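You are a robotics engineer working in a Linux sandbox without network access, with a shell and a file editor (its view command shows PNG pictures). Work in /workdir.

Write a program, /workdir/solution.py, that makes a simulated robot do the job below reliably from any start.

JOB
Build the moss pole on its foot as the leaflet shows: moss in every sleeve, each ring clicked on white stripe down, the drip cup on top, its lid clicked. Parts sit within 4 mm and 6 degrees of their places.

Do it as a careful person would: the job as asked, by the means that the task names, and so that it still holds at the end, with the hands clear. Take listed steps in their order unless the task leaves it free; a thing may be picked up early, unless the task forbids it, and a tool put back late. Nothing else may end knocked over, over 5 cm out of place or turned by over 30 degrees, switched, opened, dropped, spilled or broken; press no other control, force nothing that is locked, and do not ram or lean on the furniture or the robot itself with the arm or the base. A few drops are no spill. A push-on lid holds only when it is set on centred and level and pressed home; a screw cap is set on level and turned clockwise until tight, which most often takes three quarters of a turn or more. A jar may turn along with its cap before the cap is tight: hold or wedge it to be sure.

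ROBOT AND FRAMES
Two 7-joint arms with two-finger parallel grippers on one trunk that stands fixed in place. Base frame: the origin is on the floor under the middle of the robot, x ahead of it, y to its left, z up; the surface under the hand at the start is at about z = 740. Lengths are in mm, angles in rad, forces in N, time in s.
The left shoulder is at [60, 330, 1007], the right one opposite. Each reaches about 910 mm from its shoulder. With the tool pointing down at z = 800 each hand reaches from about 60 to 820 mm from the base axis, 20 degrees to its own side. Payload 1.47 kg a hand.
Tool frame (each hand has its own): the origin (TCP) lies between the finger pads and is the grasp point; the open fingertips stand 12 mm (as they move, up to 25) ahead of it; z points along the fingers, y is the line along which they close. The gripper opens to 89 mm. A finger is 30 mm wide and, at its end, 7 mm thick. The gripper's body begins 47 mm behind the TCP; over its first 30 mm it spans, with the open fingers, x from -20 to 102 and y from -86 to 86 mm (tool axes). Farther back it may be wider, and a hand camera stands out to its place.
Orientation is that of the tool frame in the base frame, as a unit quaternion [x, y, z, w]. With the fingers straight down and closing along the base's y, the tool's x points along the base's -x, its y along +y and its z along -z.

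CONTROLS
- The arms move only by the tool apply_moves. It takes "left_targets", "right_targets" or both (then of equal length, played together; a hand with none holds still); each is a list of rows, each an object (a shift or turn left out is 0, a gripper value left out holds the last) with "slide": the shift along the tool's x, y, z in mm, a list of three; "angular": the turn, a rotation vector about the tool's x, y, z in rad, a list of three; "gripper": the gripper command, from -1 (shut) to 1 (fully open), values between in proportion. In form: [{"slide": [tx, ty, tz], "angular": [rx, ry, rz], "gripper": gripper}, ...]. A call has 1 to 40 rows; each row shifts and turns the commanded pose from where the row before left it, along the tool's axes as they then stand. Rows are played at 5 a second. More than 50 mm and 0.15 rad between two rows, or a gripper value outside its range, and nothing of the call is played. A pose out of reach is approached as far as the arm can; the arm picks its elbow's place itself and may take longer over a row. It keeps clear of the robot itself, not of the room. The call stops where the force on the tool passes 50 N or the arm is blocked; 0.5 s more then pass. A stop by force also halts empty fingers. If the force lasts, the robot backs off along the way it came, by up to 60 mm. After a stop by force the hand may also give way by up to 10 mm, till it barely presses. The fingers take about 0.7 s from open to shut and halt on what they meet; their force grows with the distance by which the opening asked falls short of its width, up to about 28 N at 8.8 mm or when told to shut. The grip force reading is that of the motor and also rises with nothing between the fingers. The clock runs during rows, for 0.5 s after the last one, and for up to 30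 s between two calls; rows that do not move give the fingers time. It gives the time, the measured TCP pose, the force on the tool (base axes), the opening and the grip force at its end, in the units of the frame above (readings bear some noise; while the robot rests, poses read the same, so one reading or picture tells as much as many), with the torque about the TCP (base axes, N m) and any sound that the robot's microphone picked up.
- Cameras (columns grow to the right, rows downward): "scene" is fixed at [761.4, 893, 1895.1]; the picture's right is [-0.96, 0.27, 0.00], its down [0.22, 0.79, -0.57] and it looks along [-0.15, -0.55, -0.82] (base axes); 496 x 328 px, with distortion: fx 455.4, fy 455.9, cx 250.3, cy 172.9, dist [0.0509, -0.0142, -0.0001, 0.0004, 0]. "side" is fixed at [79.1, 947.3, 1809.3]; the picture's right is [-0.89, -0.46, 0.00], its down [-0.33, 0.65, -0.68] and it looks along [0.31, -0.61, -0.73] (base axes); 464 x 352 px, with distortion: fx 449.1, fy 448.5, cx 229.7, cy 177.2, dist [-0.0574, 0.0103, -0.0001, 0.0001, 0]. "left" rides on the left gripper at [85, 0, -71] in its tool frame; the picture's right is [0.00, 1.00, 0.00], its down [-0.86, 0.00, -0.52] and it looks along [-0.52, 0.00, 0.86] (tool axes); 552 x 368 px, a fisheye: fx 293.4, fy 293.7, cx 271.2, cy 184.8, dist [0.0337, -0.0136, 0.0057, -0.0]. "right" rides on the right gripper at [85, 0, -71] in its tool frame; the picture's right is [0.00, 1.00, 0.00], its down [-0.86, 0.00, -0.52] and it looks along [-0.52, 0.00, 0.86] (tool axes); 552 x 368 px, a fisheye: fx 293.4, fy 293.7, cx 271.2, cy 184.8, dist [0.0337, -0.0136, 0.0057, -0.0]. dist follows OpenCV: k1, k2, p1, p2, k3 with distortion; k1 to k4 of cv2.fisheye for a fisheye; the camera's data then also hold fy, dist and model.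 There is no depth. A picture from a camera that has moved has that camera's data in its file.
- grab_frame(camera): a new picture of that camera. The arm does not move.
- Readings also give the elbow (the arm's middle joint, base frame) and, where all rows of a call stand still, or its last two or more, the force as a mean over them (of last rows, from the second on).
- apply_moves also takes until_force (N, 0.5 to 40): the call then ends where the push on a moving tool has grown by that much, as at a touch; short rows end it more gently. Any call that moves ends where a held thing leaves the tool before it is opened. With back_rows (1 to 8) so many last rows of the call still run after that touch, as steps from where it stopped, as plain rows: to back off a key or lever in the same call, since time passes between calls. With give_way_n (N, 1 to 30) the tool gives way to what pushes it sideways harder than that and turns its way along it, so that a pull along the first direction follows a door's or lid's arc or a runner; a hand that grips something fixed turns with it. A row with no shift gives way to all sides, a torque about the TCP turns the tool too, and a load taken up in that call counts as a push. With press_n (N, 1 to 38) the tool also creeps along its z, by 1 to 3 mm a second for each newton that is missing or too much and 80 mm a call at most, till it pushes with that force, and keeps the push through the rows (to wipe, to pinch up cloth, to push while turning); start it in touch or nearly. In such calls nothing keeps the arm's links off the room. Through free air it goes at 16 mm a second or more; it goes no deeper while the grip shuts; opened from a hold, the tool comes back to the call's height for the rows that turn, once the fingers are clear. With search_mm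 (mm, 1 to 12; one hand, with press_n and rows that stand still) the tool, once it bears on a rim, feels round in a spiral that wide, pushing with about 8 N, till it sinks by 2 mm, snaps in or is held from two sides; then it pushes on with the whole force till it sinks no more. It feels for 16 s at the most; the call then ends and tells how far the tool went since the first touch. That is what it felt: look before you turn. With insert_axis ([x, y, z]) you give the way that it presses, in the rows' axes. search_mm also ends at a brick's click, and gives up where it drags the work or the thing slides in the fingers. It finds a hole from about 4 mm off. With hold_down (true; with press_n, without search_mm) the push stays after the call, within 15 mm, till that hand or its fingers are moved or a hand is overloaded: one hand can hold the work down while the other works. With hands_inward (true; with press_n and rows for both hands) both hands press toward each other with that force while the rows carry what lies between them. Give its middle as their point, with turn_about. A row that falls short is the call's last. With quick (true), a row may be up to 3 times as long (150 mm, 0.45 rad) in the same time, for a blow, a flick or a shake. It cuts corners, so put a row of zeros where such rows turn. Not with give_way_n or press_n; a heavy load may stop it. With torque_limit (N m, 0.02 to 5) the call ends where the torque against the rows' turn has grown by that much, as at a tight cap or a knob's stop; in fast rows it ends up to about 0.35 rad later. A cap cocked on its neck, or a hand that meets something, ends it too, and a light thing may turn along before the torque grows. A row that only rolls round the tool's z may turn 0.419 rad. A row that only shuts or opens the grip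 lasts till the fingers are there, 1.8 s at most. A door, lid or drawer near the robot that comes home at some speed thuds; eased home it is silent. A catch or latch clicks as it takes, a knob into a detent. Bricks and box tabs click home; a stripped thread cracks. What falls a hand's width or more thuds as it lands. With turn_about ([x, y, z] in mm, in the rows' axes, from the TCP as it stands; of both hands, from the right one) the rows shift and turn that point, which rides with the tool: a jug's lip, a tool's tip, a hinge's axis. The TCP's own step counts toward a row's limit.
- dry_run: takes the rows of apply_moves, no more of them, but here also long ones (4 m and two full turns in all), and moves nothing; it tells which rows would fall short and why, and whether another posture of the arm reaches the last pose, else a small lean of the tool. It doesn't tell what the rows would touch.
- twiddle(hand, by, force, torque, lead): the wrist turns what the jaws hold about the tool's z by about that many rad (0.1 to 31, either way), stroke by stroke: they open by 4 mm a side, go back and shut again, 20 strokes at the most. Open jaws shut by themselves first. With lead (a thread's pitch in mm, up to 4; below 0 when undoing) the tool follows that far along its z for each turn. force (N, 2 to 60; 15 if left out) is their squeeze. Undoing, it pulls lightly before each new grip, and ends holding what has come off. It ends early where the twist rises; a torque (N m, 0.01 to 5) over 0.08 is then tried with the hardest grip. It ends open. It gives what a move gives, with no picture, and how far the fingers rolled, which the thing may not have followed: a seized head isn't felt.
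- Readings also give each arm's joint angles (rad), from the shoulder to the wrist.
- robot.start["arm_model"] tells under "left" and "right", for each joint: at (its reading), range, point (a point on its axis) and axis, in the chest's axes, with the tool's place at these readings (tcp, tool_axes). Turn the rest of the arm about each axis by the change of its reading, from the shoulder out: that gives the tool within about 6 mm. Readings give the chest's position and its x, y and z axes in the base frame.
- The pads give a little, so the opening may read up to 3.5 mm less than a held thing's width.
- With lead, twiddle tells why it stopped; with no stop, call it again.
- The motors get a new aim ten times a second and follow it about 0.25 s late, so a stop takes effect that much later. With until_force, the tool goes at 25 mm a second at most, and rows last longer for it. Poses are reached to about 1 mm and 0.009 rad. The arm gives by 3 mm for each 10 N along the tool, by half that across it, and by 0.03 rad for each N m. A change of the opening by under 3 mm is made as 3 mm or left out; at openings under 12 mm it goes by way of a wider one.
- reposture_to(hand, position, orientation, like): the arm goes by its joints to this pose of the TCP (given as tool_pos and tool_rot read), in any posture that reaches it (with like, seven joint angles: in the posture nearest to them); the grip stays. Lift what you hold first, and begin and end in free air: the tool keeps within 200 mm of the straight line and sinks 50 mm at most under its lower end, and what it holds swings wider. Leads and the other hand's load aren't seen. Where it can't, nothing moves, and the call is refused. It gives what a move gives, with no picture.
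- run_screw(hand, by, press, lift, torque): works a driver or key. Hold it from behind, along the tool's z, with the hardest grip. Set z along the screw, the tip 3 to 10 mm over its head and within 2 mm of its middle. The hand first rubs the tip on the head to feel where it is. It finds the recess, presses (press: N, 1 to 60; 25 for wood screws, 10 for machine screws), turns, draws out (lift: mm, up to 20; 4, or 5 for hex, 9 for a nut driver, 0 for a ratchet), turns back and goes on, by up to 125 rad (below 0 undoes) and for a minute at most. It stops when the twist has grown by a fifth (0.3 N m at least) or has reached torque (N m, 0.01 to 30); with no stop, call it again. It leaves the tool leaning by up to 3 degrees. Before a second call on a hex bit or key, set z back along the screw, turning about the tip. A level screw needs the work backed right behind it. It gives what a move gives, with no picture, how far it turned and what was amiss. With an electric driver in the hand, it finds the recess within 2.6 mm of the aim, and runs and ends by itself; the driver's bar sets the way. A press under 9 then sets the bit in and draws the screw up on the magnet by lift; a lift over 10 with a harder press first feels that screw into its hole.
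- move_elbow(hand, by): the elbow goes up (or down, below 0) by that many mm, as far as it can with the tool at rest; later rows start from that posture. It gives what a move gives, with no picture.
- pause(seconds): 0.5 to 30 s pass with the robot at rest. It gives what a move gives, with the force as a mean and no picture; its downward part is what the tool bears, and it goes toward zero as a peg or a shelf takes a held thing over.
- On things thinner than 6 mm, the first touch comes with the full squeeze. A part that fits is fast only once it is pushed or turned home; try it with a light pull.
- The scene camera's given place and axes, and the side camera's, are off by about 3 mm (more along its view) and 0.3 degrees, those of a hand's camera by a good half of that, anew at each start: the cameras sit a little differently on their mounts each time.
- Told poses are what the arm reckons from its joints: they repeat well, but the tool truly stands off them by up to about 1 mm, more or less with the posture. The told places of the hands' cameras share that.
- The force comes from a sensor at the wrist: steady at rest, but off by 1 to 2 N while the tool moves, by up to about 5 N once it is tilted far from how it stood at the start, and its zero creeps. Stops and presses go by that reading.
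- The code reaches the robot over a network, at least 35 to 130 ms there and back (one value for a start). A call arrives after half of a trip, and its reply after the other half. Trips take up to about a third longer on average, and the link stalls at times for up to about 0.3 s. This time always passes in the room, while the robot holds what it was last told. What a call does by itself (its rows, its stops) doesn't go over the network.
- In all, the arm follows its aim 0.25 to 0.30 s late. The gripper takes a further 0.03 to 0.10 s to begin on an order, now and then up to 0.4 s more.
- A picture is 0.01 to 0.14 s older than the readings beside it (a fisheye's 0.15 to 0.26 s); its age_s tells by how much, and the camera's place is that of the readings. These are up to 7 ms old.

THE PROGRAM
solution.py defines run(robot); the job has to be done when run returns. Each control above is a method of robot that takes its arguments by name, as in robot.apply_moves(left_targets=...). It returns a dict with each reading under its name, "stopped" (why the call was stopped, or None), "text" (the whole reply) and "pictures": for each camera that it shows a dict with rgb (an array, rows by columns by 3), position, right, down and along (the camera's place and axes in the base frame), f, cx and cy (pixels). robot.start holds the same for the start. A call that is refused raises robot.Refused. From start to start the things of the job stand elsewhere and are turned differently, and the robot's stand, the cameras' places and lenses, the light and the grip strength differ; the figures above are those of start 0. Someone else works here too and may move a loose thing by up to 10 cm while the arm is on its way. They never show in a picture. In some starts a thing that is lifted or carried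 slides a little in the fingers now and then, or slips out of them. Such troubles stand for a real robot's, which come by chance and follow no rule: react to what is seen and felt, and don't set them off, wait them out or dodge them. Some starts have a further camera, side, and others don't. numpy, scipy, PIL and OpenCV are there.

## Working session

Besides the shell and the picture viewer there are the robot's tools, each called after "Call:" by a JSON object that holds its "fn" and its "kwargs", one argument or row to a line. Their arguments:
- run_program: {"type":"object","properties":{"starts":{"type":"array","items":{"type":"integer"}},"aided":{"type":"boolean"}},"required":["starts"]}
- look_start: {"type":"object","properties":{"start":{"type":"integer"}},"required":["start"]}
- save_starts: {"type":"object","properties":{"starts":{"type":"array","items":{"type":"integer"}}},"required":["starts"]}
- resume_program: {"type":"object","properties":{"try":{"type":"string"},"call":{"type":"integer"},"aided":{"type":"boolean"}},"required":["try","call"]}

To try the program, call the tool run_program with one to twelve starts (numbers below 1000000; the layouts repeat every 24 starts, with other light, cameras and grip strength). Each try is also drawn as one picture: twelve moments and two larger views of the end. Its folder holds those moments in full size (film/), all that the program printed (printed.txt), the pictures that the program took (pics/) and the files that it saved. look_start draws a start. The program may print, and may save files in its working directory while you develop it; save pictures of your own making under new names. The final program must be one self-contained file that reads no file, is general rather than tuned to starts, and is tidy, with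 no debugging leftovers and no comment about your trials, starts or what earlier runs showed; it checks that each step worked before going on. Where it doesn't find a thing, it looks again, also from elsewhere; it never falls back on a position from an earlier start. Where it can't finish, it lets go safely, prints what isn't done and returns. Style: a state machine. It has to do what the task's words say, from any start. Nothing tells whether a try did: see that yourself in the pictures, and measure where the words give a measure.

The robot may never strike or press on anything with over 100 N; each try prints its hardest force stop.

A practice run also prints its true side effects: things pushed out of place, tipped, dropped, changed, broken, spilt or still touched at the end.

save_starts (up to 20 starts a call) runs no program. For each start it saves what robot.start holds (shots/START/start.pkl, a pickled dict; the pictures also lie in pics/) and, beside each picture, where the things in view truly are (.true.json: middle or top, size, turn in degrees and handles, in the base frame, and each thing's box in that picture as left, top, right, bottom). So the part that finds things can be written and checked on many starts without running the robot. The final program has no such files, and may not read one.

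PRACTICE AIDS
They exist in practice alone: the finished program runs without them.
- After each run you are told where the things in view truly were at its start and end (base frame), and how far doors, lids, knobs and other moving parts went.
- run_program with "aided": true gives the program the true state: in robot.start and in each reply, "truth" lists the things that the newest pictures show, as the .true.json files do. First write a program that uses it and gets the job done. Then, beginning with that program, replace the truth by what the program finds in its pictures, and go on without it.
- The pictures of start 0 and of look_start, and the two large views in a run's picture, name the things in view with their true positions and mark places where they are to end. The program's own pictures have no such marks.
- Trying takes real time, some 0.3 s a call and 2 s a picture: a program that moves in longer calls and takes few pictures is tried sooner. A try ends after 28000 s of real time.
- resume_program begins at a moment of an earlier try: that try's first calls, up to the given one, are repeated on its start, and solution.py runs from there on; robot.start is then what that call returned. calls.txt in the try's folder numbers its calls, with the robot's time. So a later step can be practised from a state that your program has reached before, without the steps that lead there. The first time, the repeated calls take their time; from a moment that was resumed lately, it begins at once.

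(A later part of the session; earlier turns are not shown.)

```bash
cd /workdir && cat src/00_head.py src/a_geom.py src/a2_parts.py src/e_hand.py
```

```text
"""Builds the moss pole on its foot: three times sleeve, moss and ring, then the cup and its lid.

The hand cameras find the parts by their colours and outlines. A model of the arms chooses a hand,
a grasp and a way that keep clear of everything else. A state machine takes each part through
fetching, aiming, seating and checking, and goes back a step wherever a check fails.
Lengths are in mm, angles in rad, forces in N.
"""

from dataclasses import dataclass, field, replace
from enum import Enum, auto
from itertools import islice, product

import cv2
import numpy as np
from scipy.spatial.transform import Rotation

HANDS = ("left", "right")
TABLE_Z = 740.0
BOARD_Z = 749.0
BOARD_SIZE = (320.0, 840.0)
FULL_OPENING = 89.0
LEVER = 250.0  # mm of error that count as much as one rad


# --------------------------------------------------------------------------------------------
# Geometry
# --------------------------------------------------------------------------------------------

UP = np.array([0.0, 0.0, 1.0])


def unit(v):
    v = np.asarray(v, float)
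    return v / np.maximum(np.linalg.norm(v, axis=-1, keepdims=True), 1e-12)


def turn(axis, angle):
    """The rotation matrix for a turn about a unit axis."""
    return Rotation.from_rotvec(np.asarray(axis, float) * angle).as_matrix()


def turn_onto(a, b):
    """The smallest rotation that takes the direction a to the direction b."""
    normal = np.cross(a, b)
    if np.linalg.norm(normal) < 1e-9:
        normal = across(a)[0]
    return turn(unit(normal), angle_between(a, b))


def angle_between(a, b):
    return float(np.arctan2(np.linalg.norm(np.cross(a, b)), np.dot(a, b)))


def across(axis):
    """Two unit vectors square to an axis and to each other; the first is level."""
    first = unit(np.cross(UP, axis) if abs(axis[2]) < 0.9999 else np.cross(axis, [1.0, 0.0, 0.0]))
    return first, np.cross(axis, first)


def level_directions(angles):
    return np.column_stack([np.cos(angles), np.sin(angles), np.zeros(len(angles))])


def circle(count):
    """So many level directions, all round."""
    return level_directions(np.linspace(0, 2 * np.pi, count, endpoint=False))


def pose(position, axes=np.eye(3)):
    """A 4 x 4 pose."""
    result = np.eye(4)
    result[:3, :3], result[:3, 3] = axes, position
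    return result


def shifted(tool, shift):
    return pose(tool[:3, 3] + shift, tool[:3, :3])


def placed(frame, points):
    """Points given in a frame, as seen from outside it."""
    return points @ frame[:3, :3].T + frame[:3, 3]


def pointing_down(yaw=0.0, pitch=0.0):
    """Tool axes with the fingers down; the camera looks along the yaw, farther with more pitch."""
    return turn(UP, yaw) @ turn([0, -1, 0], pitch) @ np.diag([-1.0, 1.0, -1.0])
# --------------------------------------------------------------------------------------------
# The kit
# --------------------------------------------------------------------------------------------

@dataclass(frozen=True)
class Kind:
    """A round part of the kit. Heights count from its bottom."""

    name: str
    pieces: tuple  # convex solids of revolution, each a list of (radius, height)
    width: float = 0.0  # across the place where it is held from above
    finger_floor: float = 0.0  # the fingers stay above this when it goes onto the pole
    sink: float = 0.0  # how far its bottom goes below the rim that takes it
    drop: float = 0.0  # it is let go so far above its place
    clicks: bool = False
    lying_lean: float = np.pi / 2  # of its axis when it has fallen over

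    @property
    def radius(self):
        return max(r for piece in self.pieces for r, _ in piece)

    @property
    def height(self):
        return max(z for piece in self.pieces for _, z in piece)

    @property
    def waist(self):
        """The middle of its widest piece, where it is held from the side."""
        widest = max(self.pieces, key=max)
        return (widest[0][1] + widest[-1][1]) / 2


FOOT = Kind("foot", (((62, 0), (62, 9)), ((28, 9), (28, 28))))
SLEEVE = Kind("sleeve", (((24, 0), (24, 85)),), width=48, finger_floor=55, sink=16)
MOSS = Kind("moss", (((17, 0), (20.4, 5.5), (20.4, 73.5), (17, 79)),),
            width=40, finger_floor=57, sink=82, drop=29)
RING = Kind("ring", (((28, 0), (28, 29)),), width=56, finger_floor=4, sink=10, clicks=True)
CUP = Kind("cup", (((23.5, 0), (24, 18)), ((24, 18), (27, 22), (27, 50))),
           width=54, finger_floor=23, sink=16, lying_lean=1.42)
LID = Kind("lid", (((23, 0), (23, 7)), ((28, 7), (28, 10), (9, 14)), ((9, 14), (9, 27))),
           width=18, finger_floor=15, sink=7, clicks=True, lying_lean=2.41)
STEPS = (SLEEVE, MOSS, RING) * 3 + (CUP, LID)
STRIPE_TOP = 8.0  # a ring is white up to here
RING_SHELF = (10.0, 13.0)  # the heights of the lower and upper face of its shelf
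RING_HOLE = 10.0  # the radius of the hole in that
CUP_MOUTH = 24.0  # the inner radius of the cup's rim


@dataclass(eq=False)
class Part:
    """A part and its pose: the middle of its bottom and the direction to its top."""

    kind: Kind
    base: np.ndarray
    axis: np.ndarray = field(default_factory=UP.copy)
    sunk: float = 0.0  # so much of it is hidden in the part below

    @property
    def frame(self):
        return pose(self.base, np.column_stack([*across(self.axis), self.axis]))

    @property
    def middle(self):
        return self.at(self.kind.height / 2)

    @property
    def top(self):
        return self.at(self.kind.height)

    @property
    def lean(self):
        return angle_between(self.axis, UP)

    @property
    def heading(self):
        return np.arctan2(self.axis[1], self.axis[0])

    @property
    def lying(self):
        return 0.45 < self.lean < np.pi - 0.45

    @property
    def lowest(self):
        """The height of its lowest point."""
        return min(self.at(z)[2] - r * np.sin(self.lean) for piece in self.kind.pieces for r, z in piece)

    def at(self, height):
        return self.base + height * self.axis

    def is_near(self, other, aside, above, turned):
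        off = self.middle - other.middle
        return (np.hypot(off[0], off[1]) < aside and abs(off[2]) < above
                and angle_between(self.axis, other.axis) < turned)

    def centred(self, middle, axis):
        """The same part with its middle and axis elsewhere."""
        return replace(self, base=middle - axis * self.kind.height / 2, axis=axis)

    def moved(self, frame):
        return replace(self, base=placed(frame, self.base), axis=frame[:3, :3] @ self.axis)

    def flipped(self):
        return self.centred(self.middle, -self.axis)

    def laid(self, heading):
        """The same part fallen over, with its top towards a heading."""
        lean = self.kind.lying_lean
        return self.centred(self.middle, turn(UP, heading) @ [np.sin(lean), 0.0, np.cos(lean)])

    def resting(self, level):
        """The same part, raised or lowered until it touches that level."""
        return replace(self, base=self.base + (level - self.lowest) * UP)

    def hulls(self, pieces=None):
        """For each convex piece, points whose hull it is."""
        outward, frame = circle(24), self.frame
        return [placed(frame, np.vstack([r * outward + z * UP for r, z in piece]))
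                for piece in pieces or self.kind.pieces]

    def coloured_pieces(self, eye):
        """The pieces that show the part's own colour to this eye."""
        floor = self.sunk
        if self.kind is RING and (eye - self.base) @ self.axis > 0:
            floor = STRIPE_TOP
        return [[(r, max(z, floor)) for r, z in piece]
                for piece in self.kind.pieces if piece[-1][1] > floor]

    def distance(self, points):
        """How far points are from the part, which counts as solid."""
        along = (points - self.base) @ self.axis
        off = np.sqrt(np.maximum(np.sum((points - self.base) ** 2, -1) - along ** 2, 0))
        nearest = np.inf
        for piece in self.kind.pieces:
            side = off - max(r for r, _ in piece)
            end = np.maximum(piece[0][1] - along, along - piece[-1][1])
            outside = np.hypot(np.maximum(side, 0), np.maximum(end, 0))
            nearest = np.minimum(nearest, outside + np.minimum(np.maximum(side, end), 0))
        return nearest


def fingertip(opening):
    """How far the fingertips stand ahead of the TCP; they swing forward as they close."""
    return np.sqrt(55.0 ** 2 - (opening / 2 - 9.0) ** 2) - 30.5


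@dataclass
class Board:
    """The kit board: its middle and the directions across it (away from the robot) and along it."""

    middle: np.ndarray
    axes: np.ndarray

    def excess(self, points):
        """How far points are past its edges, across it and along it; negative over the board."""
        return np.abs((points[..., :2] - self.middle) @ self.axes) - np.array(BOARD_SIZE) / 2

    def outside(self, points):
        return self.excess(points).max(-1)

    def outward(self, point):
        """The way out over the edge that is nearest to a point."""
        axis = self.axes[:, np.argmax(self.excess(point))]
        return np.append(axis * np.sign((point[:2] - self.middle) @ axis), 0.0)

    def beyond(self, points):
        """How far points are past its far edge, where the leaflet stands."""
        return (points[..., :2] - self.middle) @ self.axes[:, 0] - BOARD_SIZE[0] / 2

    def level(self, points):
        """The height of whatever is under the points, board or table."""
        return np.where(self.outside(points) < 0, BOARD_Z, TABLE_Z)


class Hand:
    """One arm with its gripper and camera: the commands to it and what it last reported."""

    def __init__(self, robot, name):
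        self.robot, self.name, self.arm = robot, name, Arm(robot.start, name)
        self.held = None  # the part in its fingers, in the tool frame
        self.held_width = 0.0
        self.corrections = []  # estimates of how far ahead of its told place the camera sits
        self.board_tone = np.array([0.21, -0.34, -0.84])  # the board's colour to its camera
        self.snapped = False
        self.read(robot.start)
        self.aim = self.tool  # the commanded pose

    def read(self, reply):
        def own(key):
            return np.array(reply[f"{self.name}_{key}"], float)

        self.tool = pose(own("tool_pos"), Rotation.from_quat(own("tool_rot")).as_matrix())
        self.joints, self.opening = own("joint angles"), float(own("grip_width"))
        self.stopped = reply.get("stopped")
        self.snapped |= any(line.startswith("heard") and ("snap" in line or "click" in line)
                            for line in reply.get("text", "").splitlines())

    @property
    def correction(self):
        return float(np.median(self.corrections or [0.0]))

    def calibrate(self, view, seen, known):
        """Learns the camera's place from a part of known height; tells how much too high the view is."""
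        self.corrections.append(np.clip(view.correction + seen.middle[2] - known.middle[2], -8, 8))
        return self.correction - view.correction

    @property
    def dazzle(self):
        """From 0 to 1, how far the camera burns the board out."""
        return ramp(self.board_tone[2], -0.15, 0.15)

    @property
    def lost_load(self):
        return self.held is not None and self.opening < self.held_width - 8

    @property
    def fits_on_pole(self):
        """Whether the held part can be put on the pole without the fingers touching that."""
        held, tip = self.held, fingertip(self.held_width)
        lowest = min((np.array([x, 0, tip]) - held.base) @ held.axis for x in (-15, 15))
        return lowest > held.kind.finger_floor - 4 and angle_between(held.axis, -UP) < 0.6

    def play(self, rows, **options):
        """Plays rows; tells whether they all ran."""
        for first in range(0, len(rows), 40):
            targets = {f"{self.name}_targets": rows[first:first + 40]}
            try:
                self.read(self.robot.apply_moves(**targets, **options))
            except self.robot.Refused as refusal:
                self.stopped = str(refusal)
            if self.stopped:
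                self.aim = self.tool
                return False
        return True

    def slide(self, *legs, opening=None, **options):
        """Moves the tool in straight lines; each leg is a pose and the length of a row in mm."""
        rows = []
        for goal, step in legs:
            shift = goal[:3, 3] - self.aim[:3, 3]
            twist = Rotation.from_matrix(self.aim[:3, :3].T @ goal[:3, :3]).as_rotvec()
            count = int(max(np.linalg.norm(shift) / step, np.linalg.norm(twist) / 0.1)) + 1
            for index in range(count):
                axes = self.aim[:3, :3] @ turn(twist, index / count)
                rows.append({"slide": (shift @ axes / count).tolist(), "angular": (twist / count).tolist()})
            self.aim = goal
        if opening is not None:
            rows[0]["gripper"] = 2 * opening / FULL_OPENING - 1
        return self.play(rows, **options)

    def rise(self, height, opening=None):
        return self.slide((shifted(self.aim, height * UP), 25), opening=opening)

    def grip(self, opening):
        self.play([{"gripper": 2 * opening / FULL_OPENING - 1}])

    def reposture(self, joints):
        """Goes by the joints to a posture; tells whether it got there."""
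        goal = self.arm.tools(joints[None])[0]
        try:
            self.read(self.robot.reposture_to(
                hand=self.name, position=goal[:3, 3].tolist(), like=joints.tolist(),
                orientation=Rotation.from_matrix(goal[:3, :3]).as_quat().tolist()))
        except self.robot.Refused:
            return False
        self.aim = self.tool if self.stopped else goal
        return not self.stopped

    def rest(self):
        self.read(self.robot.pause(seconds=0.5))

    def look(self):
        self.rest()
        picture = self.robot.grab_frame(camera=self.name)["pictures"][self.name]
        return View(picture, self.tool, self.opening, self.correction)
```

```bash
cd /workdir && cat src/c_vision.py
```

```text
# --------------------------------------------------------------------------------------------
# Seeing
# --------------------------------------------------------------------------------------------

def ramp(value, zero, one):
    return np.clip((value - zero) / (one - zero), 0.0, 1.0)


def box(xs, ys, zs):
    return np.array([(x, y, z) for x in xs for y in ys for z in zs], float)


def gripper_hulls(opening):
    """Convex pieces of the gripper that its own camera sees, in the tool frame."""
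    tip, hulls = fingertip(opening), [box((-22, 22), (-55, -20, 20, 55), (-42, -50))]
    for side in (-1, 1):
        pad = opening / 2 + np.array([0.0, 7.0, 13.0, 30.0])
        hulls.append(box((-15, 15), side * pad[:2], tip - np.array([0, 20, 42])))
        hulls.append(box((-10, 10), side * pad[1:3], tip - np.array([8, 42])))
        hulls.append(np.vstack([box((-15, 15), side * (pad[0] + [2, 19]), [tip - 40]),
                                box((-15, 15), side * (pad[0] + [-12, 36]), [tip - 62])]))
    return hulls


class View:
    """One picture of a hand camera, with its geometry and the colours of the kit marked."""

    def __init__(self, picture, tool, opening, correction=0.0):
        self.correction = correction  # of the camera's told place, along the tool
        self.eye = picture["position"] + correction * tool[:3, 2]
        self.axes = np.column_stack([picture["right"], picture["down"], picture["along"]])
        self.focal = np.array([picture["f"], picture.get("fy", picture["f"])])
        self.centre = np.array([picture["cx"], picture["cy"]]) - 0.5
        self.bend = np.append(picture["dist"][3::-1], 1.0)
        self.light = ((np.asarray(picture["rgb"], np.float32)[..., :3] / 255 + 0.055) / 1.055) ** 2.4
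        self.shape = self.light.shape[:2]
        red, green, blue = cv2.split(np.log(cv2.GaussianBlur(self.light, (0, 0), 0.7) + 0.002))
        self.tones = np.dstack([red - green, blue - green, green])
        self.burnt_red, self.burnt = red > -0.03, (red > -0.03) & (green > -0.03)
        self.blocked = self.mask([placed(tool, hull) for hull in gripper_hulls(opening)], grow=4)
        self.hints, self.marks, self.evidence = {}, {}, {}
        self.pale = self.wood = self.wood_hue = None

    def project(self, points):
        local = (points - self.eye) @ self.axes
        off = np.maximum(np.hypot(local[..., 0], local[..., 1]), 1e-9)
        angle = np.minimum(np.arctan2(off, local[..., 2]), 1.5)
        radius = angle * np.polyval(self.bend, angle ** 2)
        return self.centre + self.focal * local[..., :2] * (radius / off)[..., None]

    def rays(self, pixels):
        flat = (pixels - self.centre) / self.focal
        radius = np.maximum(np.linalg.norm(flat, axis=-1, keepdims=True), 1e-9)
        angles = np.linspace(0, 1.5, 151)
        angle = np.interp(radius, angles * np.polyval(self.bend, angles ** 2), angles)
        return np.concatenate([flat / radius * np.sin(angle), np.cos(angle)], -1) @ self.axes.T

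    def in_line(self, point, height):
        """The point at that height on the line of sight through a point."""
        return self.eye + (point - self.eye) * (height - self.eye[2]) / (point[2] - self.eye[2])

    @staticmethod
    def sample(image, pixels, beyond=0.0):
        """Values of an image at a two-dimensional array of pixels."""
        return cv2.remap(np.asarray(image, np.float32), pixels.astype(np.float32), None,
                         cv2.INTER_LINEAR, borderValue=(beyond,) * 4)

    def polygon(self, hull):
        return cv2.convexHull(self.project(hull).astype(np.float32))

    def mask(self, hulls, grow=0):
        image = np.zeros(self.shape, np.uint8)
        for hull in hulls:
            if np.max(unit(hull - self.eye) @ self.axes[:, 2]) > 0.4:
                cv2.fillConvexPoly(image, np.round(self.polygon(hull) * 16).astype(np.int32), 1, shift=4)
        return cv2.dilate(image, np.ones((2 * grow + 1,) * 2, np.uint8)) > 0

    def parts_mask(self, parts, grow=0):
        return self.mask([hull for part in parts for hull in part.hulls()], grow)

    def block_balls(self, centres, radii):
        """Marks what is hidden behind these balls."""
        outward = circle(12)[:, :2]
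        self.blocked |= self.mask([centre + radius * outward @ across(unit(centre - self.eye))
                                   for centre, radius in zip(centres, radii)])

    def ground(self, height):
        """Where every fourth pixel of every fourth row looks at a level plane."""
        rows, columns = (np.arange(0, size, 4) for size in self.shape)
        rays = self.rays(np.dstack(np.meshgrid(columns, rows)))
        return self.eye + rays * (height - self.eye[2]) / np.minimum(rays[..., 2:], -0.05)

    def block_solid(self, distance):
        """Marks what is hidden behind a thing on the table, given by the distance from it."""
        heights = np.arange(TABLE_Z + 10, min(self.eye[2], TABLE_Z + 280), 30)
        hit = np.any([distance(self.ground(height)) < 0 for height in heights], axis=0)
        self.blocked |= cv2.resize(hit.astype(np.uint8), self.shape[::-1]) > 0

    def tones_against(self, board_tone):
        """How each pixel differs from the board. A burnt-out pixel counts as wood unless it is yellow."""
        red, blue, light = cv2.split(self.tones - board_tone.astype(np.float32))
        lost = np.maximum(blue, 0) * self.burnt
        woody = self.burnt_red & ~(self.burnt & (blue < -0.15))
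        red, blue, light = red - lost, blue - lost, light + lost
        return np.where(woody, np.maximum(red, -0.64 * blue), red), blue, light

    def board_tone(self, board, parts, expected):
        """The colour of the board in this picture; the expected one where too little of it is seen."""
        bare = (board.outside(self.ground(BOARD_Z)) < -8) & ~(self.blocked | self.parts_mask(parts))[::4, ::4]
        tones = np.dstack(self.tones_against(expected))[::4, ::4][bare]
        if len(tones) < 200:
            return expected
        return expected + np.median(tones[tones[:, 2] >= np.percentile(tones[:, 2], 60)], axis=0)

    def classify(self, board_tone):
        """Sorts the pixels by how their colour differs from the board's.

        For each kind of part, a hint falls off at its outline, a mark says that a pixel has its
        colour, and the evidence is 1 on it, -1 on bare wood and near 0 on other things.
        """
        red, blue, light = self.tones_against(board_tone)
        warm, green = 0.54 * red - 0.84 * blue, -0.84 * red - 0.54 * blue
        lit, plain = ramp(light, -4.4, -3.6), ramp(green, 0.35, 0.2)
        self.hints = {
            FOOT: ramp(warm, 0.0, -0.3) * plain * ramp(light, -3.2, -2.4),
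            SLEEVE: ramp(light, -1.2, -2.8) * (1 - ramp(green, 0.3, 0.6) * lit),
            MOSS: ramp(green, 0.04, 0.3) * ramp(red, -0.4, -0.2) * ramp(blue, -0.1, -0.3) * lit,
            RING: ramp(red, 0.0, -0.28) * ramp(green, 0.1, 0.35) * ramp(blue, 0.7, 0.4),
            CUP: ramp(warm, 0.25, -0.3) * plain * ramp(light, -2.6, -1.6),
            LID: ramp(blue, 0.35, 0.75) * ramp(red, -0.35, -0.75),
        }
        self.marks = {kind: hint > 0.5 for kind, hint in self.hints.items()}
        self.marks[FOOT] &= light < -0.45
        self.marks[RING] &= ramp(red, -0.2, -0.65) * ramp(green, 0.25, 0.6) > 0.5
        self.marks[CUP] = (self.hints[CUP] > 0.6) & (cv2.blur(1.0 * self.burnt_red, (3, 3)) < 0.1)
        self.pale = (np.abs(green) < 0.14) & (np.abs(warm - 0.05) < 0.17) & (light > -0.7)
        self.wood = (np.abs(green) < 0.14) & (warm > -0.08) & (light > -2.0)
        self.wood_hue = ramp(warm, -0.1, 0.1) * ramp(light, -3.6, -2.8)
        gap = int(10 * self.focal[0] / max(self.eye[2] - BOARD_Z - 50, 100)) | 1
        brush = cv2.getStructuringElement(cv2.MORPH_ELLIPSE, (gap, gap))
        for kind, mark in self.marks.items():
            filled = cv2.morphologyEx((mark & ~self.blocked).astype(np.uint8), cv2.MORPH_CLOSE, brush)
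            outlines = cv2.findContours(filled, cv2.RETR_EXTERNAL, cv2.CHAIN_APPROX_SIMPLE)[0]
            cv2.drawContours(filled, outlines, -1, 1, cv2.FILLED)
            against = np.where(self.wood & ((warm > 0.3) | (kind is not CUP)), -1.0, -0.3)
            against[self.burnt & (kind is CUP)] = 0.25
            self.evidence[kind] = np.where(filled > 0, 1.0, against)

    def hidden(self, part, others):
        """Where the robot or a nearer part covers the picture."""
        reach = np.linalg.norm(part.middle - self.eye)
        nearer = [other for other in others if np.linalg.norm(other.middle - self.eye) < reach]
        return self.blocked | self.parts_mask(nearer, grow=2)

    def agreement(self, part, others):
        """The share of a part that is in view, and the mean evidence for it there.

        A glancing look counts for nothing.
        """
        hulls = part.hulls(part.coloured_pieces(self.eye))
        seen = self.mask(hulls) & ~self.hidden(part, others)
        if seen.sum() < 40 or unit(self.eye - part.middle)[2] < 0.4:
            return 0.0, 0.0
        whole = cv2.contourArea(self.polygon(np.vstack(hulls)))
        return seen.sum() / whole, self.evidence[part.kind][seen].mean()

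    def unexplained(self, part, others):
        """The share of a part's picture that has its colour and lies on none of the others."""
        own, taken = self.parts_mask([part]), self.parts_mask(others)
        return np.sum(own & ~taken & ~self.blocked & (self.evidence[part.kind] > 0)) / max(own.sum(), 40)

    def coloured_share(self, part, others):
        """How much of a sleeve's floor, or of a ring's upper wall, has the part's colour."""
        outward = circle(36) @ part.frame[:3, :3].T
        if part.kind is SLEEVE:
            points = np.vstack([part.at(1) + radius * outward for radius in (6, 10, 14, 18)])
            facing = np.full(len(points), abs(unit(self.eye - part.base) @ part.axis))
            colour = 1 - self.wood_hue
        else:
            points = part.at(part.kind.height - STRIPE_TOP / 2 - 0.5) + part.kind.radius * outward
            facing = np.sum(unit(self.eye - points) * outward, axis=1)
            colour = self.marks[RING]
        if np.sum(facing > 0.32) < 4:
            return None
        pixels = self.project(points[facing > 0.32])[None]
        seen = self.sample(self.hidden(part, others), pixels, beyond=1.0) < 0.1
        return self.sample(colour, pixels)[seen].mean() if seen.mean() > 0.5 else None

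    def find_edges(self, hint, pixels, normals, reach):
        """Looks along the normals for where a hint ends. Returns the offsets and the contrasts."""
        offsets = np.arange(-reach - 4.0, reach + 4.1, 0.5)
        line = pixels[:, None] + offsets[:, None] * normals[:, None]
        beside = normals[:, None, ::-1] * [1, -1]
        hints = sum(self.sample(hint, line + k * beside) for k in (-1.5, 0, 1.5)) / 3
        colours = sum(self.sample(self.light, line + k * beside) for k in (-1.5, 0, 1.5)) / 3

        def fall(values):
            smooth = cv2.blur(values, (4, 1))
            return smooth[:, 4:-12] - smooth[:, 13:-3]

        contrast, rows = fall(hints), np.arange(len(pixels))
        best = np.argmax(contrast * (1 - 0.4 * (offsets[8:-8] / reach) ** 2), axis=1)
        change = np.einsum("nsc,nc->ns", colours, unit(fall(colours)[rows, best]))
        slope = change[:, :-2] - change[:, 2:]
        near = best[:, None] + 7 + np.arange(-4, 5)
        peak = near[rows, np.argmax(slope[rows[:, None], near], axis=1)]
        before, at, after = (slope[rows, peak + k] for k in (-1, 0, 1))
        fine = np.clip(0.5 * (after - before) / np.maximum(2 * at - before - after, 1e-6), -1, 1)
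        return offsets[peak + 1] + 0.5 * fine, contrast[rows, best]

    def image_normals(self, points, tangents, outwards):
        pixels = self.project(points)
        normals = unit((self.project(points + 0.1 * tangents) - pixels)[:, ::-1] * [1, -1])
        facing = np.sum((self.project(points + 0.1 * outwards) - pixels) * normals, axis=1)
        return pixels, normals * np.sign(facing)[:, None]

    def outline(self, part, hidden):
        """The visible edges of a part, in groups: points, pixels, outward normals and their hint."""
        frame, pieces = part.frame, part.coloured_pieces(self.eye)
        eye = (self.eye - part.base) @ frame[:3, :3]
        masks = [self.mask([hull]) for hull in part.hulls(pieces)] if len(pieces) > 1 else []
        edges = [(rim_of(np.array(piece, float), eye), self.hints[part.kind], masks[:k] + masks[k + 1:])
                 for k, piece in enumerate(pieces)]
        if part.kind is RING:
            edges.append((ring_hole(eye), self.hints[RING], []))
        if part.kind is CUP and eye[2] > CUP.height + 10:
            edges.append((hole_edge(CUP_MOUTH, CUP.height), self.tones[..., 2] / 3, []))
        for (points, tangents, outwards), hint, own in edges:
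            shown = (points[:, 2] > part.sunk + 1) | (part.sunk == 0)
            if shown.any():
                points = placed(frame, points[shown])
                directions = [direction[shown] @ frame[:3, :3].T for direction in (tangents, outwards)]
                pixels, normals = self.image_normals(points, *directions)
                covered = np.any([hidden] + own, axis=0)
                free = self.sample(covered, (pixels + 2 * normals)[None], beyond=1.0)[0] < 0.1
                if free.sum() > 2:
                    yield points[free], pixels[free], normals[free], hint


def hole_edge(radius, height):
    """Points, tangents and inward directions along the edge of a round hole."""
    outward = circle(44)
    return np.array([radius * outward + height * UP, np.cross(UP, outward), -outward])


def ring_hole(eye):
    """The near edge of the hole in a ring's shelf, as far as the ring's wall lets it be seen."""
    shelf, rim = (RING_SHELF[1], RING.height) if eye[2] > RING.height / 2 else (RING_SHELF[0], 0.0)
    points, _, inward = edge = hole_edge(RING_HOLE, shelf)
    at_rim = points + (eye - points) * (rim - shelf) / (eye[2] - shelf + 1e-6)
    return edge[:, (inward @ eye < 0) & (np.hypot(at_rim[:, 0], at_rim[:, 1]) < 23)]


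def rim_of(profile, eye):
    """Points, tangents and outward directions where a convex round solid turns away from the eye."""
    azimuth, off = np.arctan2(eye[1], eye[0]), max(np.hypot(eye[0], eye[1]), 1e-6)
    slants = unit(np.diff(profile, axis=0))
    normals = np.vstack([[0, -1], slants[:, ::-1] * [1, -1], [0, 1]])
    anchors = np.vstack([profile[0], profile])
    points, tangents = [], []
    for index, (radius, height) in enumerate(profile):
        angles = np.linspace(0, 2 * np.pi, int(2 * radius) + 4, endpoint=False)
        facing = [normals[k, 0] * (off * np.cos(angles) - anchors[k, 0])
                  + normals[k, 1] * (eye[2] - anchors[k, 1]) > 0 for k in (index, index + 1)]
        angles = angles[facing[0] != facing[1]] + azimuth
        points.append(radius * level_directions(angles) + height * UP)
        tangents.append(level_directions(angles + np.pi / 2))
    for low, high, normal in zip(profile[:-1], profile[1:], normals[1:]):
        cosine = (low[0] - normal[1] * (eye[2] - low[1]) / normal[0]) / off
        if abs(cosine) < 1:
            count = int(np.linalg.norm(high - low) / 3) + 1
            shares = (np.arange(count)[:, None] + 0.5) / count
            for angle in azimuth + np.arccos(cosine) * np.array([-1, 1]):
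                first, last = (np.array([r * np.cos(angle), r * np.sin(angle), z]) for r, z in (low, high))
                points.append(first + shares * (last - first))
                tangents.append(np.tile(unit(last - first), (count, 1)))
    points, tangents = np.vstack(points), np.vstack(tangents)
    outwards = unit(np.cross(tangents, points - eye))
    away = np.sum(outwards * (points - profile[:, 1].mean() * UP), axis=1, keepdims=True)
    return points, tangents, outwards * np.sign(away)


def robust_step(slopes, offsets, usable, scale, prior_slopes, prior_offsets):
    """A least-squares step towards the edges that were found, paying little heed to strays."""
    step = np.zeros(slopes.shape[1])
    for _ in range(5):
        weights = usable / (1 + ((offsets - slopes @ step) / scale) ** 2) ** 2 / (2 * scale) ** 2
        step = np.linalg.solve(slopes.T @ (weights[:, None] * slopes) + prior_slopes.T @ prior_slopes,
                               slopes.T @ (weights * offsets) + prior_slopes.T @ prior_offsets)
    return step


def least_contrast(kind):
    return 0.07 if kind is CUP else 0.25


def fit(part, views, others=(), slack=(20, 20, 3, 0.3), reaches=(12, 7, 4, 3, 3)):
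    """Moves a part until its outline lies on the edges in the views.

    The slack tells how far off it may be: in x, y and z, and in the direction of its axis; a lying
    part may swing round more. Several views never quite agree, so each may shift by a few pixels too.
    Returns the part and the share of its visible outline that has an edge.
    """
    alike = [other for other in others if other.kind is part.kind]
    hidden = [view.hidden(part, others) | view.parts_mask(alike, grow=2) for view in views]
    start, shifts = part, np.zeros((len(views), 2))
    stiffness = 1 / np.concatenate([slack[:3], [slack[3] + 0.4 * part.lying, slack[3]],
                                    np.full(shifts.size, 1.0 if len(views) > 1 else 0.01)])
    for reach in reaches:
        sideways = np.array(across(part.axis))
        rows = []
        for index, (view, covered) in enumerate(zip(views, hidden)):
            for points, pixels, normals, hint in view.outline(part, covered):
                offsets, contrast = view.find_edges(hint, pixels + shifts[index], normals, reach)
                moves = list(np.eye(3)) + [np.cross(np.cross(part.axis, side), points - part.middle)
                                           for side in sideways]
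                slopes = [np.sum((view.project(points + 0.01 * move) - pixels) * normals, 1) / 0.01
                          for move in moves]
                slopes += [normals * (other == index) for other in range(len(views))]
                rows.append(np.column_stack(slopes + [offsets, contrast > least_contrast(part.kind)]))
        if not rows:
            return start, 0.0
        rows = np.vstack(rows)
        slopes, offsets, usable = rows[:, :-2], rows[:, -2], rows[:, -1]
        back = np.concatenate([start.middle - part.middle, sideways @ start.axis, -shifts.ravel()])
        step = robust_step(slopes, offsets, usable, reach / 3, np.diag(stiffness), stiffness * back)
        part = part.centred(part.middle + step[:3], unit(part.axis + step[3:5] @ sideways))
        shifts += step[5:].reshape(-1, 2)
    matched = usable * ramp(np.abs(offsets - slopes @ step), 2.4, 0.6)
    return part, float(matched.sum() / max(len(rows), 25))
```

```bash
cd /workdir && cat src/d_scene.py; cat dev.py; cat dv.py
```

```text
# --------------------------------------------------------------------------------------------
# What is on the table
# --------------------------------------------------------------------------------------------

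CELL = 4.0
GROUND = np.dstack([*np.meshgrid(np.arange(120, 920, CELL), np.arange(-760, 760, CELL))])
GOOD_FIT, FAIR_FIT = 0.75, 0.55


def ground_at(height):
    return np.dstack([GROUND, np.broadcast_to(height, GROUND.shape[:2])])


def top_view(views, images, hidden, height):
    """The mean of the views' images on a level plane, cell by cell; 0 where no view sees it."""
    total = weight = 0.0
    for view, image, covered in zip(views, images, hidden):
        pixels = view.project(ground_at(height))
        total = total + view.sample(image * ~covered, pixels)
        weight = weight + view.sample(~covered, pixels)
    return total / np.maximum(weight, 1.0)


def stencil(length, width=None, yaw=0.0, reach=None):
    """An averaging kernel over the cells: a disc of that diameter, or a turned rectangle."""
    count = int((reach or length) / CELL)
    steps = CELL * np.arange(-count, count + 1)
    cells = np.dstack(np.meshgrid(steps, steps)) @ turn(UP, yaw)[:2, :2]
    if width is None:
        inside = np.linalg.norm(cells, axis=2) <= length / 2
    else:
        inside = np.all(np.abs(cells) <= [length / 2, width / 2], axis=2)
    return (inside / inside.sum()).astype(np.float32)


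def blob_scores(layer, length, width=None, yaws=(0.0,)):
    """How well a disc, or a rectangle at each yaw, is filled while its surroundings are not."""
    scores = []
    for yaw in yaws:
        inner, gap, outer = (stencil(length + more, width and width + more, yaw, length)
                             for more in (-4, 12, 36))
        around = (outer > 0) & (gap == 0)
        crowded = cv2.filter2D(np.maximum(layer, 0), -1, (around / around.sum()).astype(np.float32))
        scores.append(cv2.filter2D(layer, -1, inner) - 1.5 * np.maximum(crowded - 0.2, 0))
    return np.array(scores)


def peaks(score, least, count):
    """The cells where a score is highest in its neighbourhood, best first."""
    score = cv2.GaussianBlur(score, (0, 0), 1.0)
    cells = np.argwhere((score >= cv2.dilate(score, np.ones((7, 7), np.uint8))) & (score > least))
    return sorted(map(tuple, cells), key=lambda cell: -score[cell])[:count]


def find_board(views):
    """The rectangle of the board's size that takes in the most pale wood, or None."""
    parts = [np.any([view.marks[kind] for kind in (SLEEVE, MOSS, RING, LID)], axis=0) for view in views]
    pale = top_view(views, [2.0 * view.pale - 1 for view in views],
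                    [view.blocked | covered for view, covered in zip(views, parts)], BOARD_Z)
    best = 0.25, None
    for yaw in np.radians(np.arange(-10, 10.1, 0.5)):
        kernel = stencil(BOARD_SIZE[1] + 1, BOARD_SIZE[0] + 1, yaw + np.pi / 2)
        score = cv2.filter2D(pale, -1, kernel, borderType=cv2.BORDER_CONSTANT)
        cell = np.unravel_index(np.argmax(score), score.shape)
        if score[cell] > best[0]:
            best = score[cell], Board(GROUND[cell], turn(UP, yaw)[:2, :2])
    return best[1]


def find_open_table(views, board):
    """For each cell, how far it is from anything large that stands on the table or was not seen."""
    hidden = [view.blocked | view.burnt for view in views]
    wood = top_view(views, [1.0 * view.wood for view in views], hidden, TABLE_Z)
    clear = ((wood > 0.5) | (board.outside(GROUND) < 30)).astype(np.uint8)
    clear = cv2.morphologyEx(clear, cv2.MORPH_OPEN, np.ones((5, 5), np.uint8))
    clear = cv2.morphologyEx(clear, cv2.MORPH_CLOSE, (stencil(110, reach=56) > 0).astype(np.uint8))
    return CELL * cv2.distanceTransform(np.pad(clear, 1), cv2.DIST_L2, 5)[1:-1, 1:-1]


def wrong_way_up(part, views, others):
    """Above 0 where a sleeve's floor or a ring's stripe is seen at the part's top end."""
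    if part.kind not in (SLEEVE, RING):
        return 0.0
    doubts = [0.0]
    for view in views:
        shares = [view.coloured_share(end, others) for end in (part, part.flipped())]
        if None not in shares:
            doubts.append(shares[1] - shares[0])
    return max(doubts) + min(doubts)


class Scene:
    """The board, the loose parts on and beside it, and the pole as far as it is built."""

    def __init__(self, board):
        self.board, self.loose, self.pole = board, [], []
        self.in_hand = None
        self.open_table = np.full(GROUND.shape[:2], 1000.0)

    @property
    def parts(self):
        return self.loose + self.pole

    @property
    def steps_left(self):
        return STEPS[max(len(self.pole) - 1, 0):]

    @property
    def socket(self):
        """The part of the pole that takes the next one."""
        return self.pole[-2] if self.pole[-1].kind is MOSS else self.pole[-1]

    def next_place(self):
        """The next part where it is to end."""
        kind = self.steps_left[0]
        sunk = 0.0 if kind is RING else kind.sink
        return Part(kind, self.socket.top - kind.sink * UP, sunk=sunk)

    def others(self, part):
        return [other for other in self.parts if other is not part and other.sunk < other.kind.height]

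    def missing(self, kind):
        """How many parts of a kind are still to be found."""
        found = sum(part.kind is kind for part in self.loose) + (self.in_hand is kind)
        return self.steps_left.count(kind) - found

    @property
    def unfound(self):
        return sum(self.missing(kind) for kind in set(STEPS))

    def leaflet_distance(self, points):
        """How far points are from what stands beyond the board: the leaflet, leaning back, or the like."""
        cells = np.round((points[..., 1::-1] - GROUND[0, 0, ::-1]) / CELL).astype(int)
        cells = np.clip(cells, 0, np.array(self.open_table.shape) - 1)
        above = 0.59 * (points[..., 2] - TABLE_Z) - 0.81 * (self.board.beyond(points) - 30)
        return np.maximum(above, self.open_table[cells[..., 0], cells[..., 1]] - 12)

    def move_pole(self, shift):
        self.pole = [part.moved(pose(shift)) for part in self.pole]

    def nearest(self, part):
        """The loose part that is most likely this one."""
        alike = [other for other in self.loose if other.kind is part.kind]
        return min(alike, key=lambda other: np.linalg.norm(other.middle - part.middle), default=None)

    def rests(self, part):
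        """Poses near this one in which it can rest: standing, lying or leaning over the board's edge."""
        board, radius, half = self.board, part.kind.radius, part.kind.height / 2
        outside, way_up = board.outside(part.middle), np.sign(part.axis[2])
        if part.lying:
            return [part.laid(part.heading).resting(TABLE_Z if outside > 0 else BOARD_Z)]
        standing, poses = part.centred(part.middle, way_up * UP), []
        if -4 < outside < radius + 6:
            lean = np.arctan2(BOARD_Z - TABLE_Z, max(outside, 3) + radius - 0.3 * half - 1)
            axis = np.cos(lean) * UP + np.sin(lean) * board.outward(part.middle)
            poses.append(part.centred(part.middle, way_up * axis).resting(TABLE_Z))
        if not 5 < outside < radius - 4:
            poses.append(standing.resting(BOARD_Z if outside < radius / 2 else TABLE_Z))
        return poses

    def rested(self, part):
        return max(self.rests(part), key=lambda rest: rest.axis @ part.axis)

    def settle(self, guess, views, others):
        """Fits a loose part; it rests on the board or table unless the pictures speak against it."""
        steady = (angle_between(guess.axis, self.rested(guess).axis) < 0.1
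                  and not -20 < self.board.outside(guess.middle) < 35)
        free, free_quality = fit(guess, views, others, slack=(20, 20, 4, 0.04 if steady else 0.25))
        rests = [rest.moved(pose(np.clip(free.middle[2] - rest.middle[2], -6, 6) * UP))
                 for rest in self.rests(free)]
        rested, quality = max((fit(rest, views, others, slack=(10, 10, 2, 0.02), reaches=(5, 3, 3))
                               for rest in rests), key=lambda result: result[1])
        return (self.rested(rested), quality) if quality > free_quality - 0.2 else (free, free_quality)

    def identify(self, guess, views, others):
        """Fits a loose part; where there is doubt, also the other way up or lying another way."""
        part, quality = self.settle(guess, views, others)
        doubt = wrong_way_up(part, views, others)
        if part.kind in (FOOT, MOSS) or (quality > GOOD_FIT and doubt < 0.1 and not part.lying):
            return part, quality
        rivals = [part.flipped()]
        if part.lying:
            count = 2 if part.kind is SLEEVE else 6
            rivals = [self.rested(part.laid(part.heading + 2 * np.pi * k / count)) for k in range(1, count)]
        results = [(quality - doubt + (0.03 if part.lying else 0.15), part, quality)]
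        for rival in rivals:
            other, other_quality = self.settle(rival, views, others)
            results.append((other_quality - wrong_way_up(other, views, others), other, other_quality))
        return max(results, key=lambda result: result[0])[1:]

    def guesses(self, kind, views, known, margin, fallen):
        """Poses in which a part would cover its colour where no known part explains the pictures."""
        hidden = [view.blocked | view.parts_mask(known, grow=1) for view in views]
        evidence, level = [view.evidence[kind] for view in views], self.board.level(GROUND)
        region = (self.board.outside(GROUND) < margin) & (self.open_table > 0)

        def cover(height, *shape):
            return blob_scores(top_view(views, evidence, hidden, level + height), *shape) * region

        heights = {FOOT: (5,), LID: (9,), RING: (14, 26)}.get(kind, np.linspace(4, kind.height - 4, 4))
        score = np.mean([cover(height, 2 * kind.radius)[0] for height in heights], axis=0)
        found = [Part(kind, ground_at(level)[cell]) for cell in peaks(score, 0.2, 6)]
        if fallen:
            yaws = np.linspace(0, np.pi, 12, endpoint=False)
            scores = cover(kind.radius, kind.height, 2 * kind.radius, yaws)
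            for cell in peaks(scores.max(axis=0), 0.3, 4):
                heading = yaws[np.argmax(scores[(slice(None), *cell)])]
                if (GROUND[cell] - self.board.middle) @ [np.cos(heading), np.sin(heading)] < 0:
                    heading += np.pi
                found.append(self.rested(Part(kind, ground_at(level)[cell]).laid(heading)))
        return found

    def search(self, kind, views, known, least, margin=170.0, fallen=False):
        """Parts of a kind that the views show besides the known ones, best first."""
        results = []
        for guess in self.guesses(kind, views, known, margin, fallen):
            part, quality = self.identify(guess, views, known)
            shares, support = np.array([view.agreement(part, known) for view in views]).T
            if quality > least and shares.max() > 0.4 and np.average(support, weights=shares) > 0.3:
                results.append((quality + 0.3 * np.average(support, weights=shares), part))
        found = []
        for _, part in sorted(results, key=lambda result: -result[0]):
            apart = all(other.distance(part.middle) > 0.6 * part.kind.radius for other in known + found)
            if apart and any(view.unexplained(part, known + found) > 0.4 for view in views):
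                found.append(part)
        return found

    def find_missing(self, views, margin=170.0):
        """Adds the loose parts that the views show: first the plain ones, then the hard ones."""
        for least, fallen in ((GOOD_FIT, False), (FAIR_FIT, True)):
            for kind in (SLEEVE, MOSS, RING, LID, CUP):
                if self.missing(kind) > 0:
                    found = self.search(kind, views, self.parts, least, margin, fallen)
                    self.loose += found[:self.missing(kind)]

    def find_foot(self, views):
        """Finds the foot and moves the pole to it. Tells whether it was seen."""
        feet = self.search(FOOT, views, [], FAIR_FIT)
        if feet and self.pole:
            self.move_pole((feet[0].base - self.pole[0].base) * [1, 1, 0])
        self.pole = self.pole or [self.rested(replace(foot, axis=UP)) for foot in feet[:1]]
        return bool(feet)

    def find_on_pole(self, part, view):
        """A part of the pole as a view shows it near its place, or None. A sleeve may be wedged aslant."""
        guesses, best = [part], (None, 0.45)
        if part.kind is SLEEVE:
            guesses += [replace(part, base=part.at(3), axis=unit(UP + 0.13 * side)) for side in circle(6)]
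        for guess in guesses + [part.moved(pose(7 * side)) for side in circle(4)]:
            found = fit(guess, [view], self.others(part), slack=(8, 8, 2, 0.02))
            best = max(best, found, key=lambda result: result[1])
            if best[1] > GOOD_FIT:
                break
        return best[0]

    def find_seated(self, view):
        """The next part as a view shows it in its place on the pole, or None."""
        place = self.next_place()
        if place.kind is MOSS:
            sleeve = self.find_on_pole(self.socket, view) or self.socket
            seen = Part(MOSS, sleeve.at(SLEEVE.height - MOSS.sink), sleeve.axis, sunk=MOSS.height - 4)
            share, support = view.agreement(seen, self.loose)
            return seen if share > 0.5 and support > 0.4 else None
        seen = self.find_on_pole(place, view)
        return seen if seen and seen.is_near(place, aside=10, above=6, turned=0.2) else None

    def update(self, view, wanted=None):
        """Drops the parts that a view shows to be gone, refits the near ones and finds the missing."""
        share, support = view.agreement(self.pole[0], self.others(self.pole[0]))
        if share > 0.3 and support < 0.3:
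            self.find_foot([view])
        for part in list(self.loose):
            share, support = view.agreement(part, self.others(part))
            near = wanted is not None and wanted.distance(part.middle) < 90
            if share < 0.6 or (support > 0.25 and not near):
                continue
            self.loose.remove(part)
            better, quality = self.identify(part, [view], self.others(None))
            if quality > (FAIR_FIT if part is wanted else GOOD_FIT):
                self.loose.append(better)
            elif support > -0.1 and part is not wanted:
                self.loose.append(part)
        self.find_missing([view])




# ---- practice logging (not part of the final program) ----
import pickle as _pk, time as _tm, traceback as _tb
_print=print
def print(*a):
    with open('log.txt','a') as f: _print(*a,file=f)
    if not str(a[0]).startswith(' ') and '->' not in str(a[0]): _print(*a)
_L={'n':0,'clock':0,'truth':None,'force':None}
def _f(v,d=1): return np.round(np.asarray(v,float),d).tolist()
def _p(p): return None if p is None else f"{p.kind.name}{_f(p.middle)}/{np.degrees(p.lean):.0f}"
_read=Hand.read
def _rd(self,reply):
    _read(self,reply); _L['clock']=reply.get('clock',0); _L['force']=reply.get(self.name+'_ft_force')
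    ex=[l for l in reply.get('text','').split('\n') if l.startswith('heard') or 'since the first touch' in l]
    if self.stopped or ex: print(f"      !{_L['clock']} {self.name} at {_f(self.tool[:3,3])} F{_L['force']} w{self.opening}",str(self.stopped).split(':')[-1].split(';')[0][:60],ex)
Hand.read=_rd
class _R:
    def __init__(s,r): s.r=r
    def __getattr__(s,n): return getattr(s.r,n)
    def reposture_to(s,**k):
        try: return s.r.reposture_to(**k)
        except s.r.Refused as e: print('      refused',str(e)[:200]); raise
def run(robot):
    try: Builder(_R(robot)).run()
    except Exception: print(_tb.format_exc())
_sl=Hand.slide
def _sli(self,*legs,**k):
    r=_sl(self,*legs,**k)
    if r and k.get('until_force',0)>20: print(f"      push end {_f(self.tool[:3,3])} F{_L['force']}")
    return r
Hand.slide=_sli
_rep=Hand.reposture
def _rp(self,q):
    ok=_rep(self,q)
    if not ok or np.abs(self.joints-q).max()>.12: print('      reposture',self.name,ok,_f(self.arm.tools(q[None])[0,:3,3],0),_f(q,2),_f(self.joints-q,2))
    return ok
Hand.reposture=_rp
def _hl(self):
    self.rest(); r=self.robot.grab_frame(camera=self.name); _L['pic']=dict(r['pictures'][self.name]); _L['truth']=r.get('truth')
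    return View(_L['pic'],self.tool,self.opening,self.correction)
Hand.look=_hl
_look=Builder.look
def _lk(self,hand):
    v=_look(self,hand); _L['n']+=1; sc=self.scene; o=self.planner.other(hand)
    pp=lambda p:(p.kind.name,p.base,p.axis,p.sunk)
    _pk.dump(dict(pic=_L['pic'],corr=v.correction,truth=_L['truth'],hand=hand.name,tool=hand.tool,opening=hand.opening,blocked=np.packbits(v.blocked),tone=hand.board_tone,joints=hand.joints,other=o.joints,
        held=pp(hand.held) if hand.held else None,loose=[pp(p) for p in sc.loose],pole=[pp(p) for p in sc.pole],board=(sc.board.middle,sc.board.axes),state=_L['state'],open=sc.open_table.astype(np.float16)),open(f"v{_L['n']:03d}.pkl",'wb'))
    return v
Builder.look=_lk
_fit=fit
def fit(*a,**k):
    r=_fit(*a,**k); _L['fits'].append(r); return r
_L['fits']=[]
def _wrap(name):
    f=getattr(Builder,name)
    def g(self):
        _L['state']=name; t=_tm.process_time(); _L['fits']=[]; r=f(self); h=self.hand; sc=self.scene; x=''
        if name=='survey': x=f"board{_f(sc.board.middle)} "+' '.join(_p(p) for p in sc.parts)
        if name=='choose' and r is State.APPROACH: p=self.plan; x=f"{h.name} {_p(p.part)} relay={p.relay} cost{p.cost:.1f} z{_f(p.grasp[:3,2],2)} q{_f(p.posture,1)}"
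        if name=='approach': x=_p(self.plan.part)
        if name in('grasp','check') and _L['fits']: x=f"{_p(_L['fits'][0][0])} q{_L['fits'][0][1]:.2f}"
        if name in('grasp','aim','seat') and h.held: x+=f" held{_f(h.held.base)} tilt{np.degrees(h.held.axis[0]):.1f} w{h.opening} c{h.correction:.1f}"
        if name=='aim' and _L['fits']: x+=f" qh{_L['fits'][0][1]:.2f} n{len(_L['fits'])} rim{_f(self.rim) if self.rim is not None else None} qs{_L['fits'][-1][1]:.2f} seat{_f(self.seat_pose[:3,3]) if self.seat_pose is not None else None}"
        if name=='seat': x+=f" at{_f(h.tool[:3,3])} snapped={h.snapped}"
        print(f"{_L['clock']:6.1f} v{_L['n']} {name}->{r.name if r else None} cpu{_tm.process_time()-t:.1f} {x}")
        return r
    setattr(Builder,name,g)
for _s in State: _wrap(_s.name.lower())
from tv import *
import sys
KK={k.name:k for k in (FOOT,SLEEVE,MOSS,RING,CUP,LID)}
def load(R,n):
    d=pickle.load(open(f'{R}/v{n:03d}.pkl','rb')); v=View(d['pic'],d['tool'],d['opening'],d.get('corr',0.))
    v.blocked=np.unpackbits(d['blocked'])[:v.blocked.size].reshape(v.shape)>0; v.classify(d['tone'])
    mk=lambda t:Part(KK[t[0]],t[1],t[2],t[3])
    sc=Scene(Board(*d['board'])); sc.loose=[mk(t) for t in d['loose']]; sc.pole=[mk(t) for t in d['pole']]
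    sc.open_table=d['open'] if 'open' in d else pickle.load(open(f"shots/{int(R.split('start')[1])%24}/open.pkl",'rb')) if glob.glob(f"shots/{int(R.split('start')[1])%24}/open.pkl") else sc.open_table
    held=mk(d['held']) if d['held'] else None; sc.in_hand=held.kind if held else None
    return d,v,sc,held
def rundir(a):
    a=str(a).split(':'); return glob.glob(f'runs/{int(a[0]):03d}_start'+(a[1] if len(a)>1 else '*'))[0]
if __name__=='__main__':
    R=rundir(sys.argv[1]); ims=[]; mode=sys.argv[2]
    for n in map(int,sys.argv[3:]):
        d,v,sc,held=load(R,n); P=[p for p in sc.parts if p.sunk<p.kind.height]+([held.moved(d['tool'])] if held else [])
        if 'o' in mode or 'r' in mode:
            im=draw(v,P if 'o' in mode else [],sc=1,others=P); cv2.putText(im,f"{n} {d['state']}",(3,14),0,.5,(0,0,255),1); ims.append(im)
        if 'm' in mode: ims.append(marks(v))
    mosaic(ims,3 if len(ims)>4 and len(ims)%3==0 or len(ims)==3 or len(ims)==5 else 2 if len(ims)>1 else 1)
```

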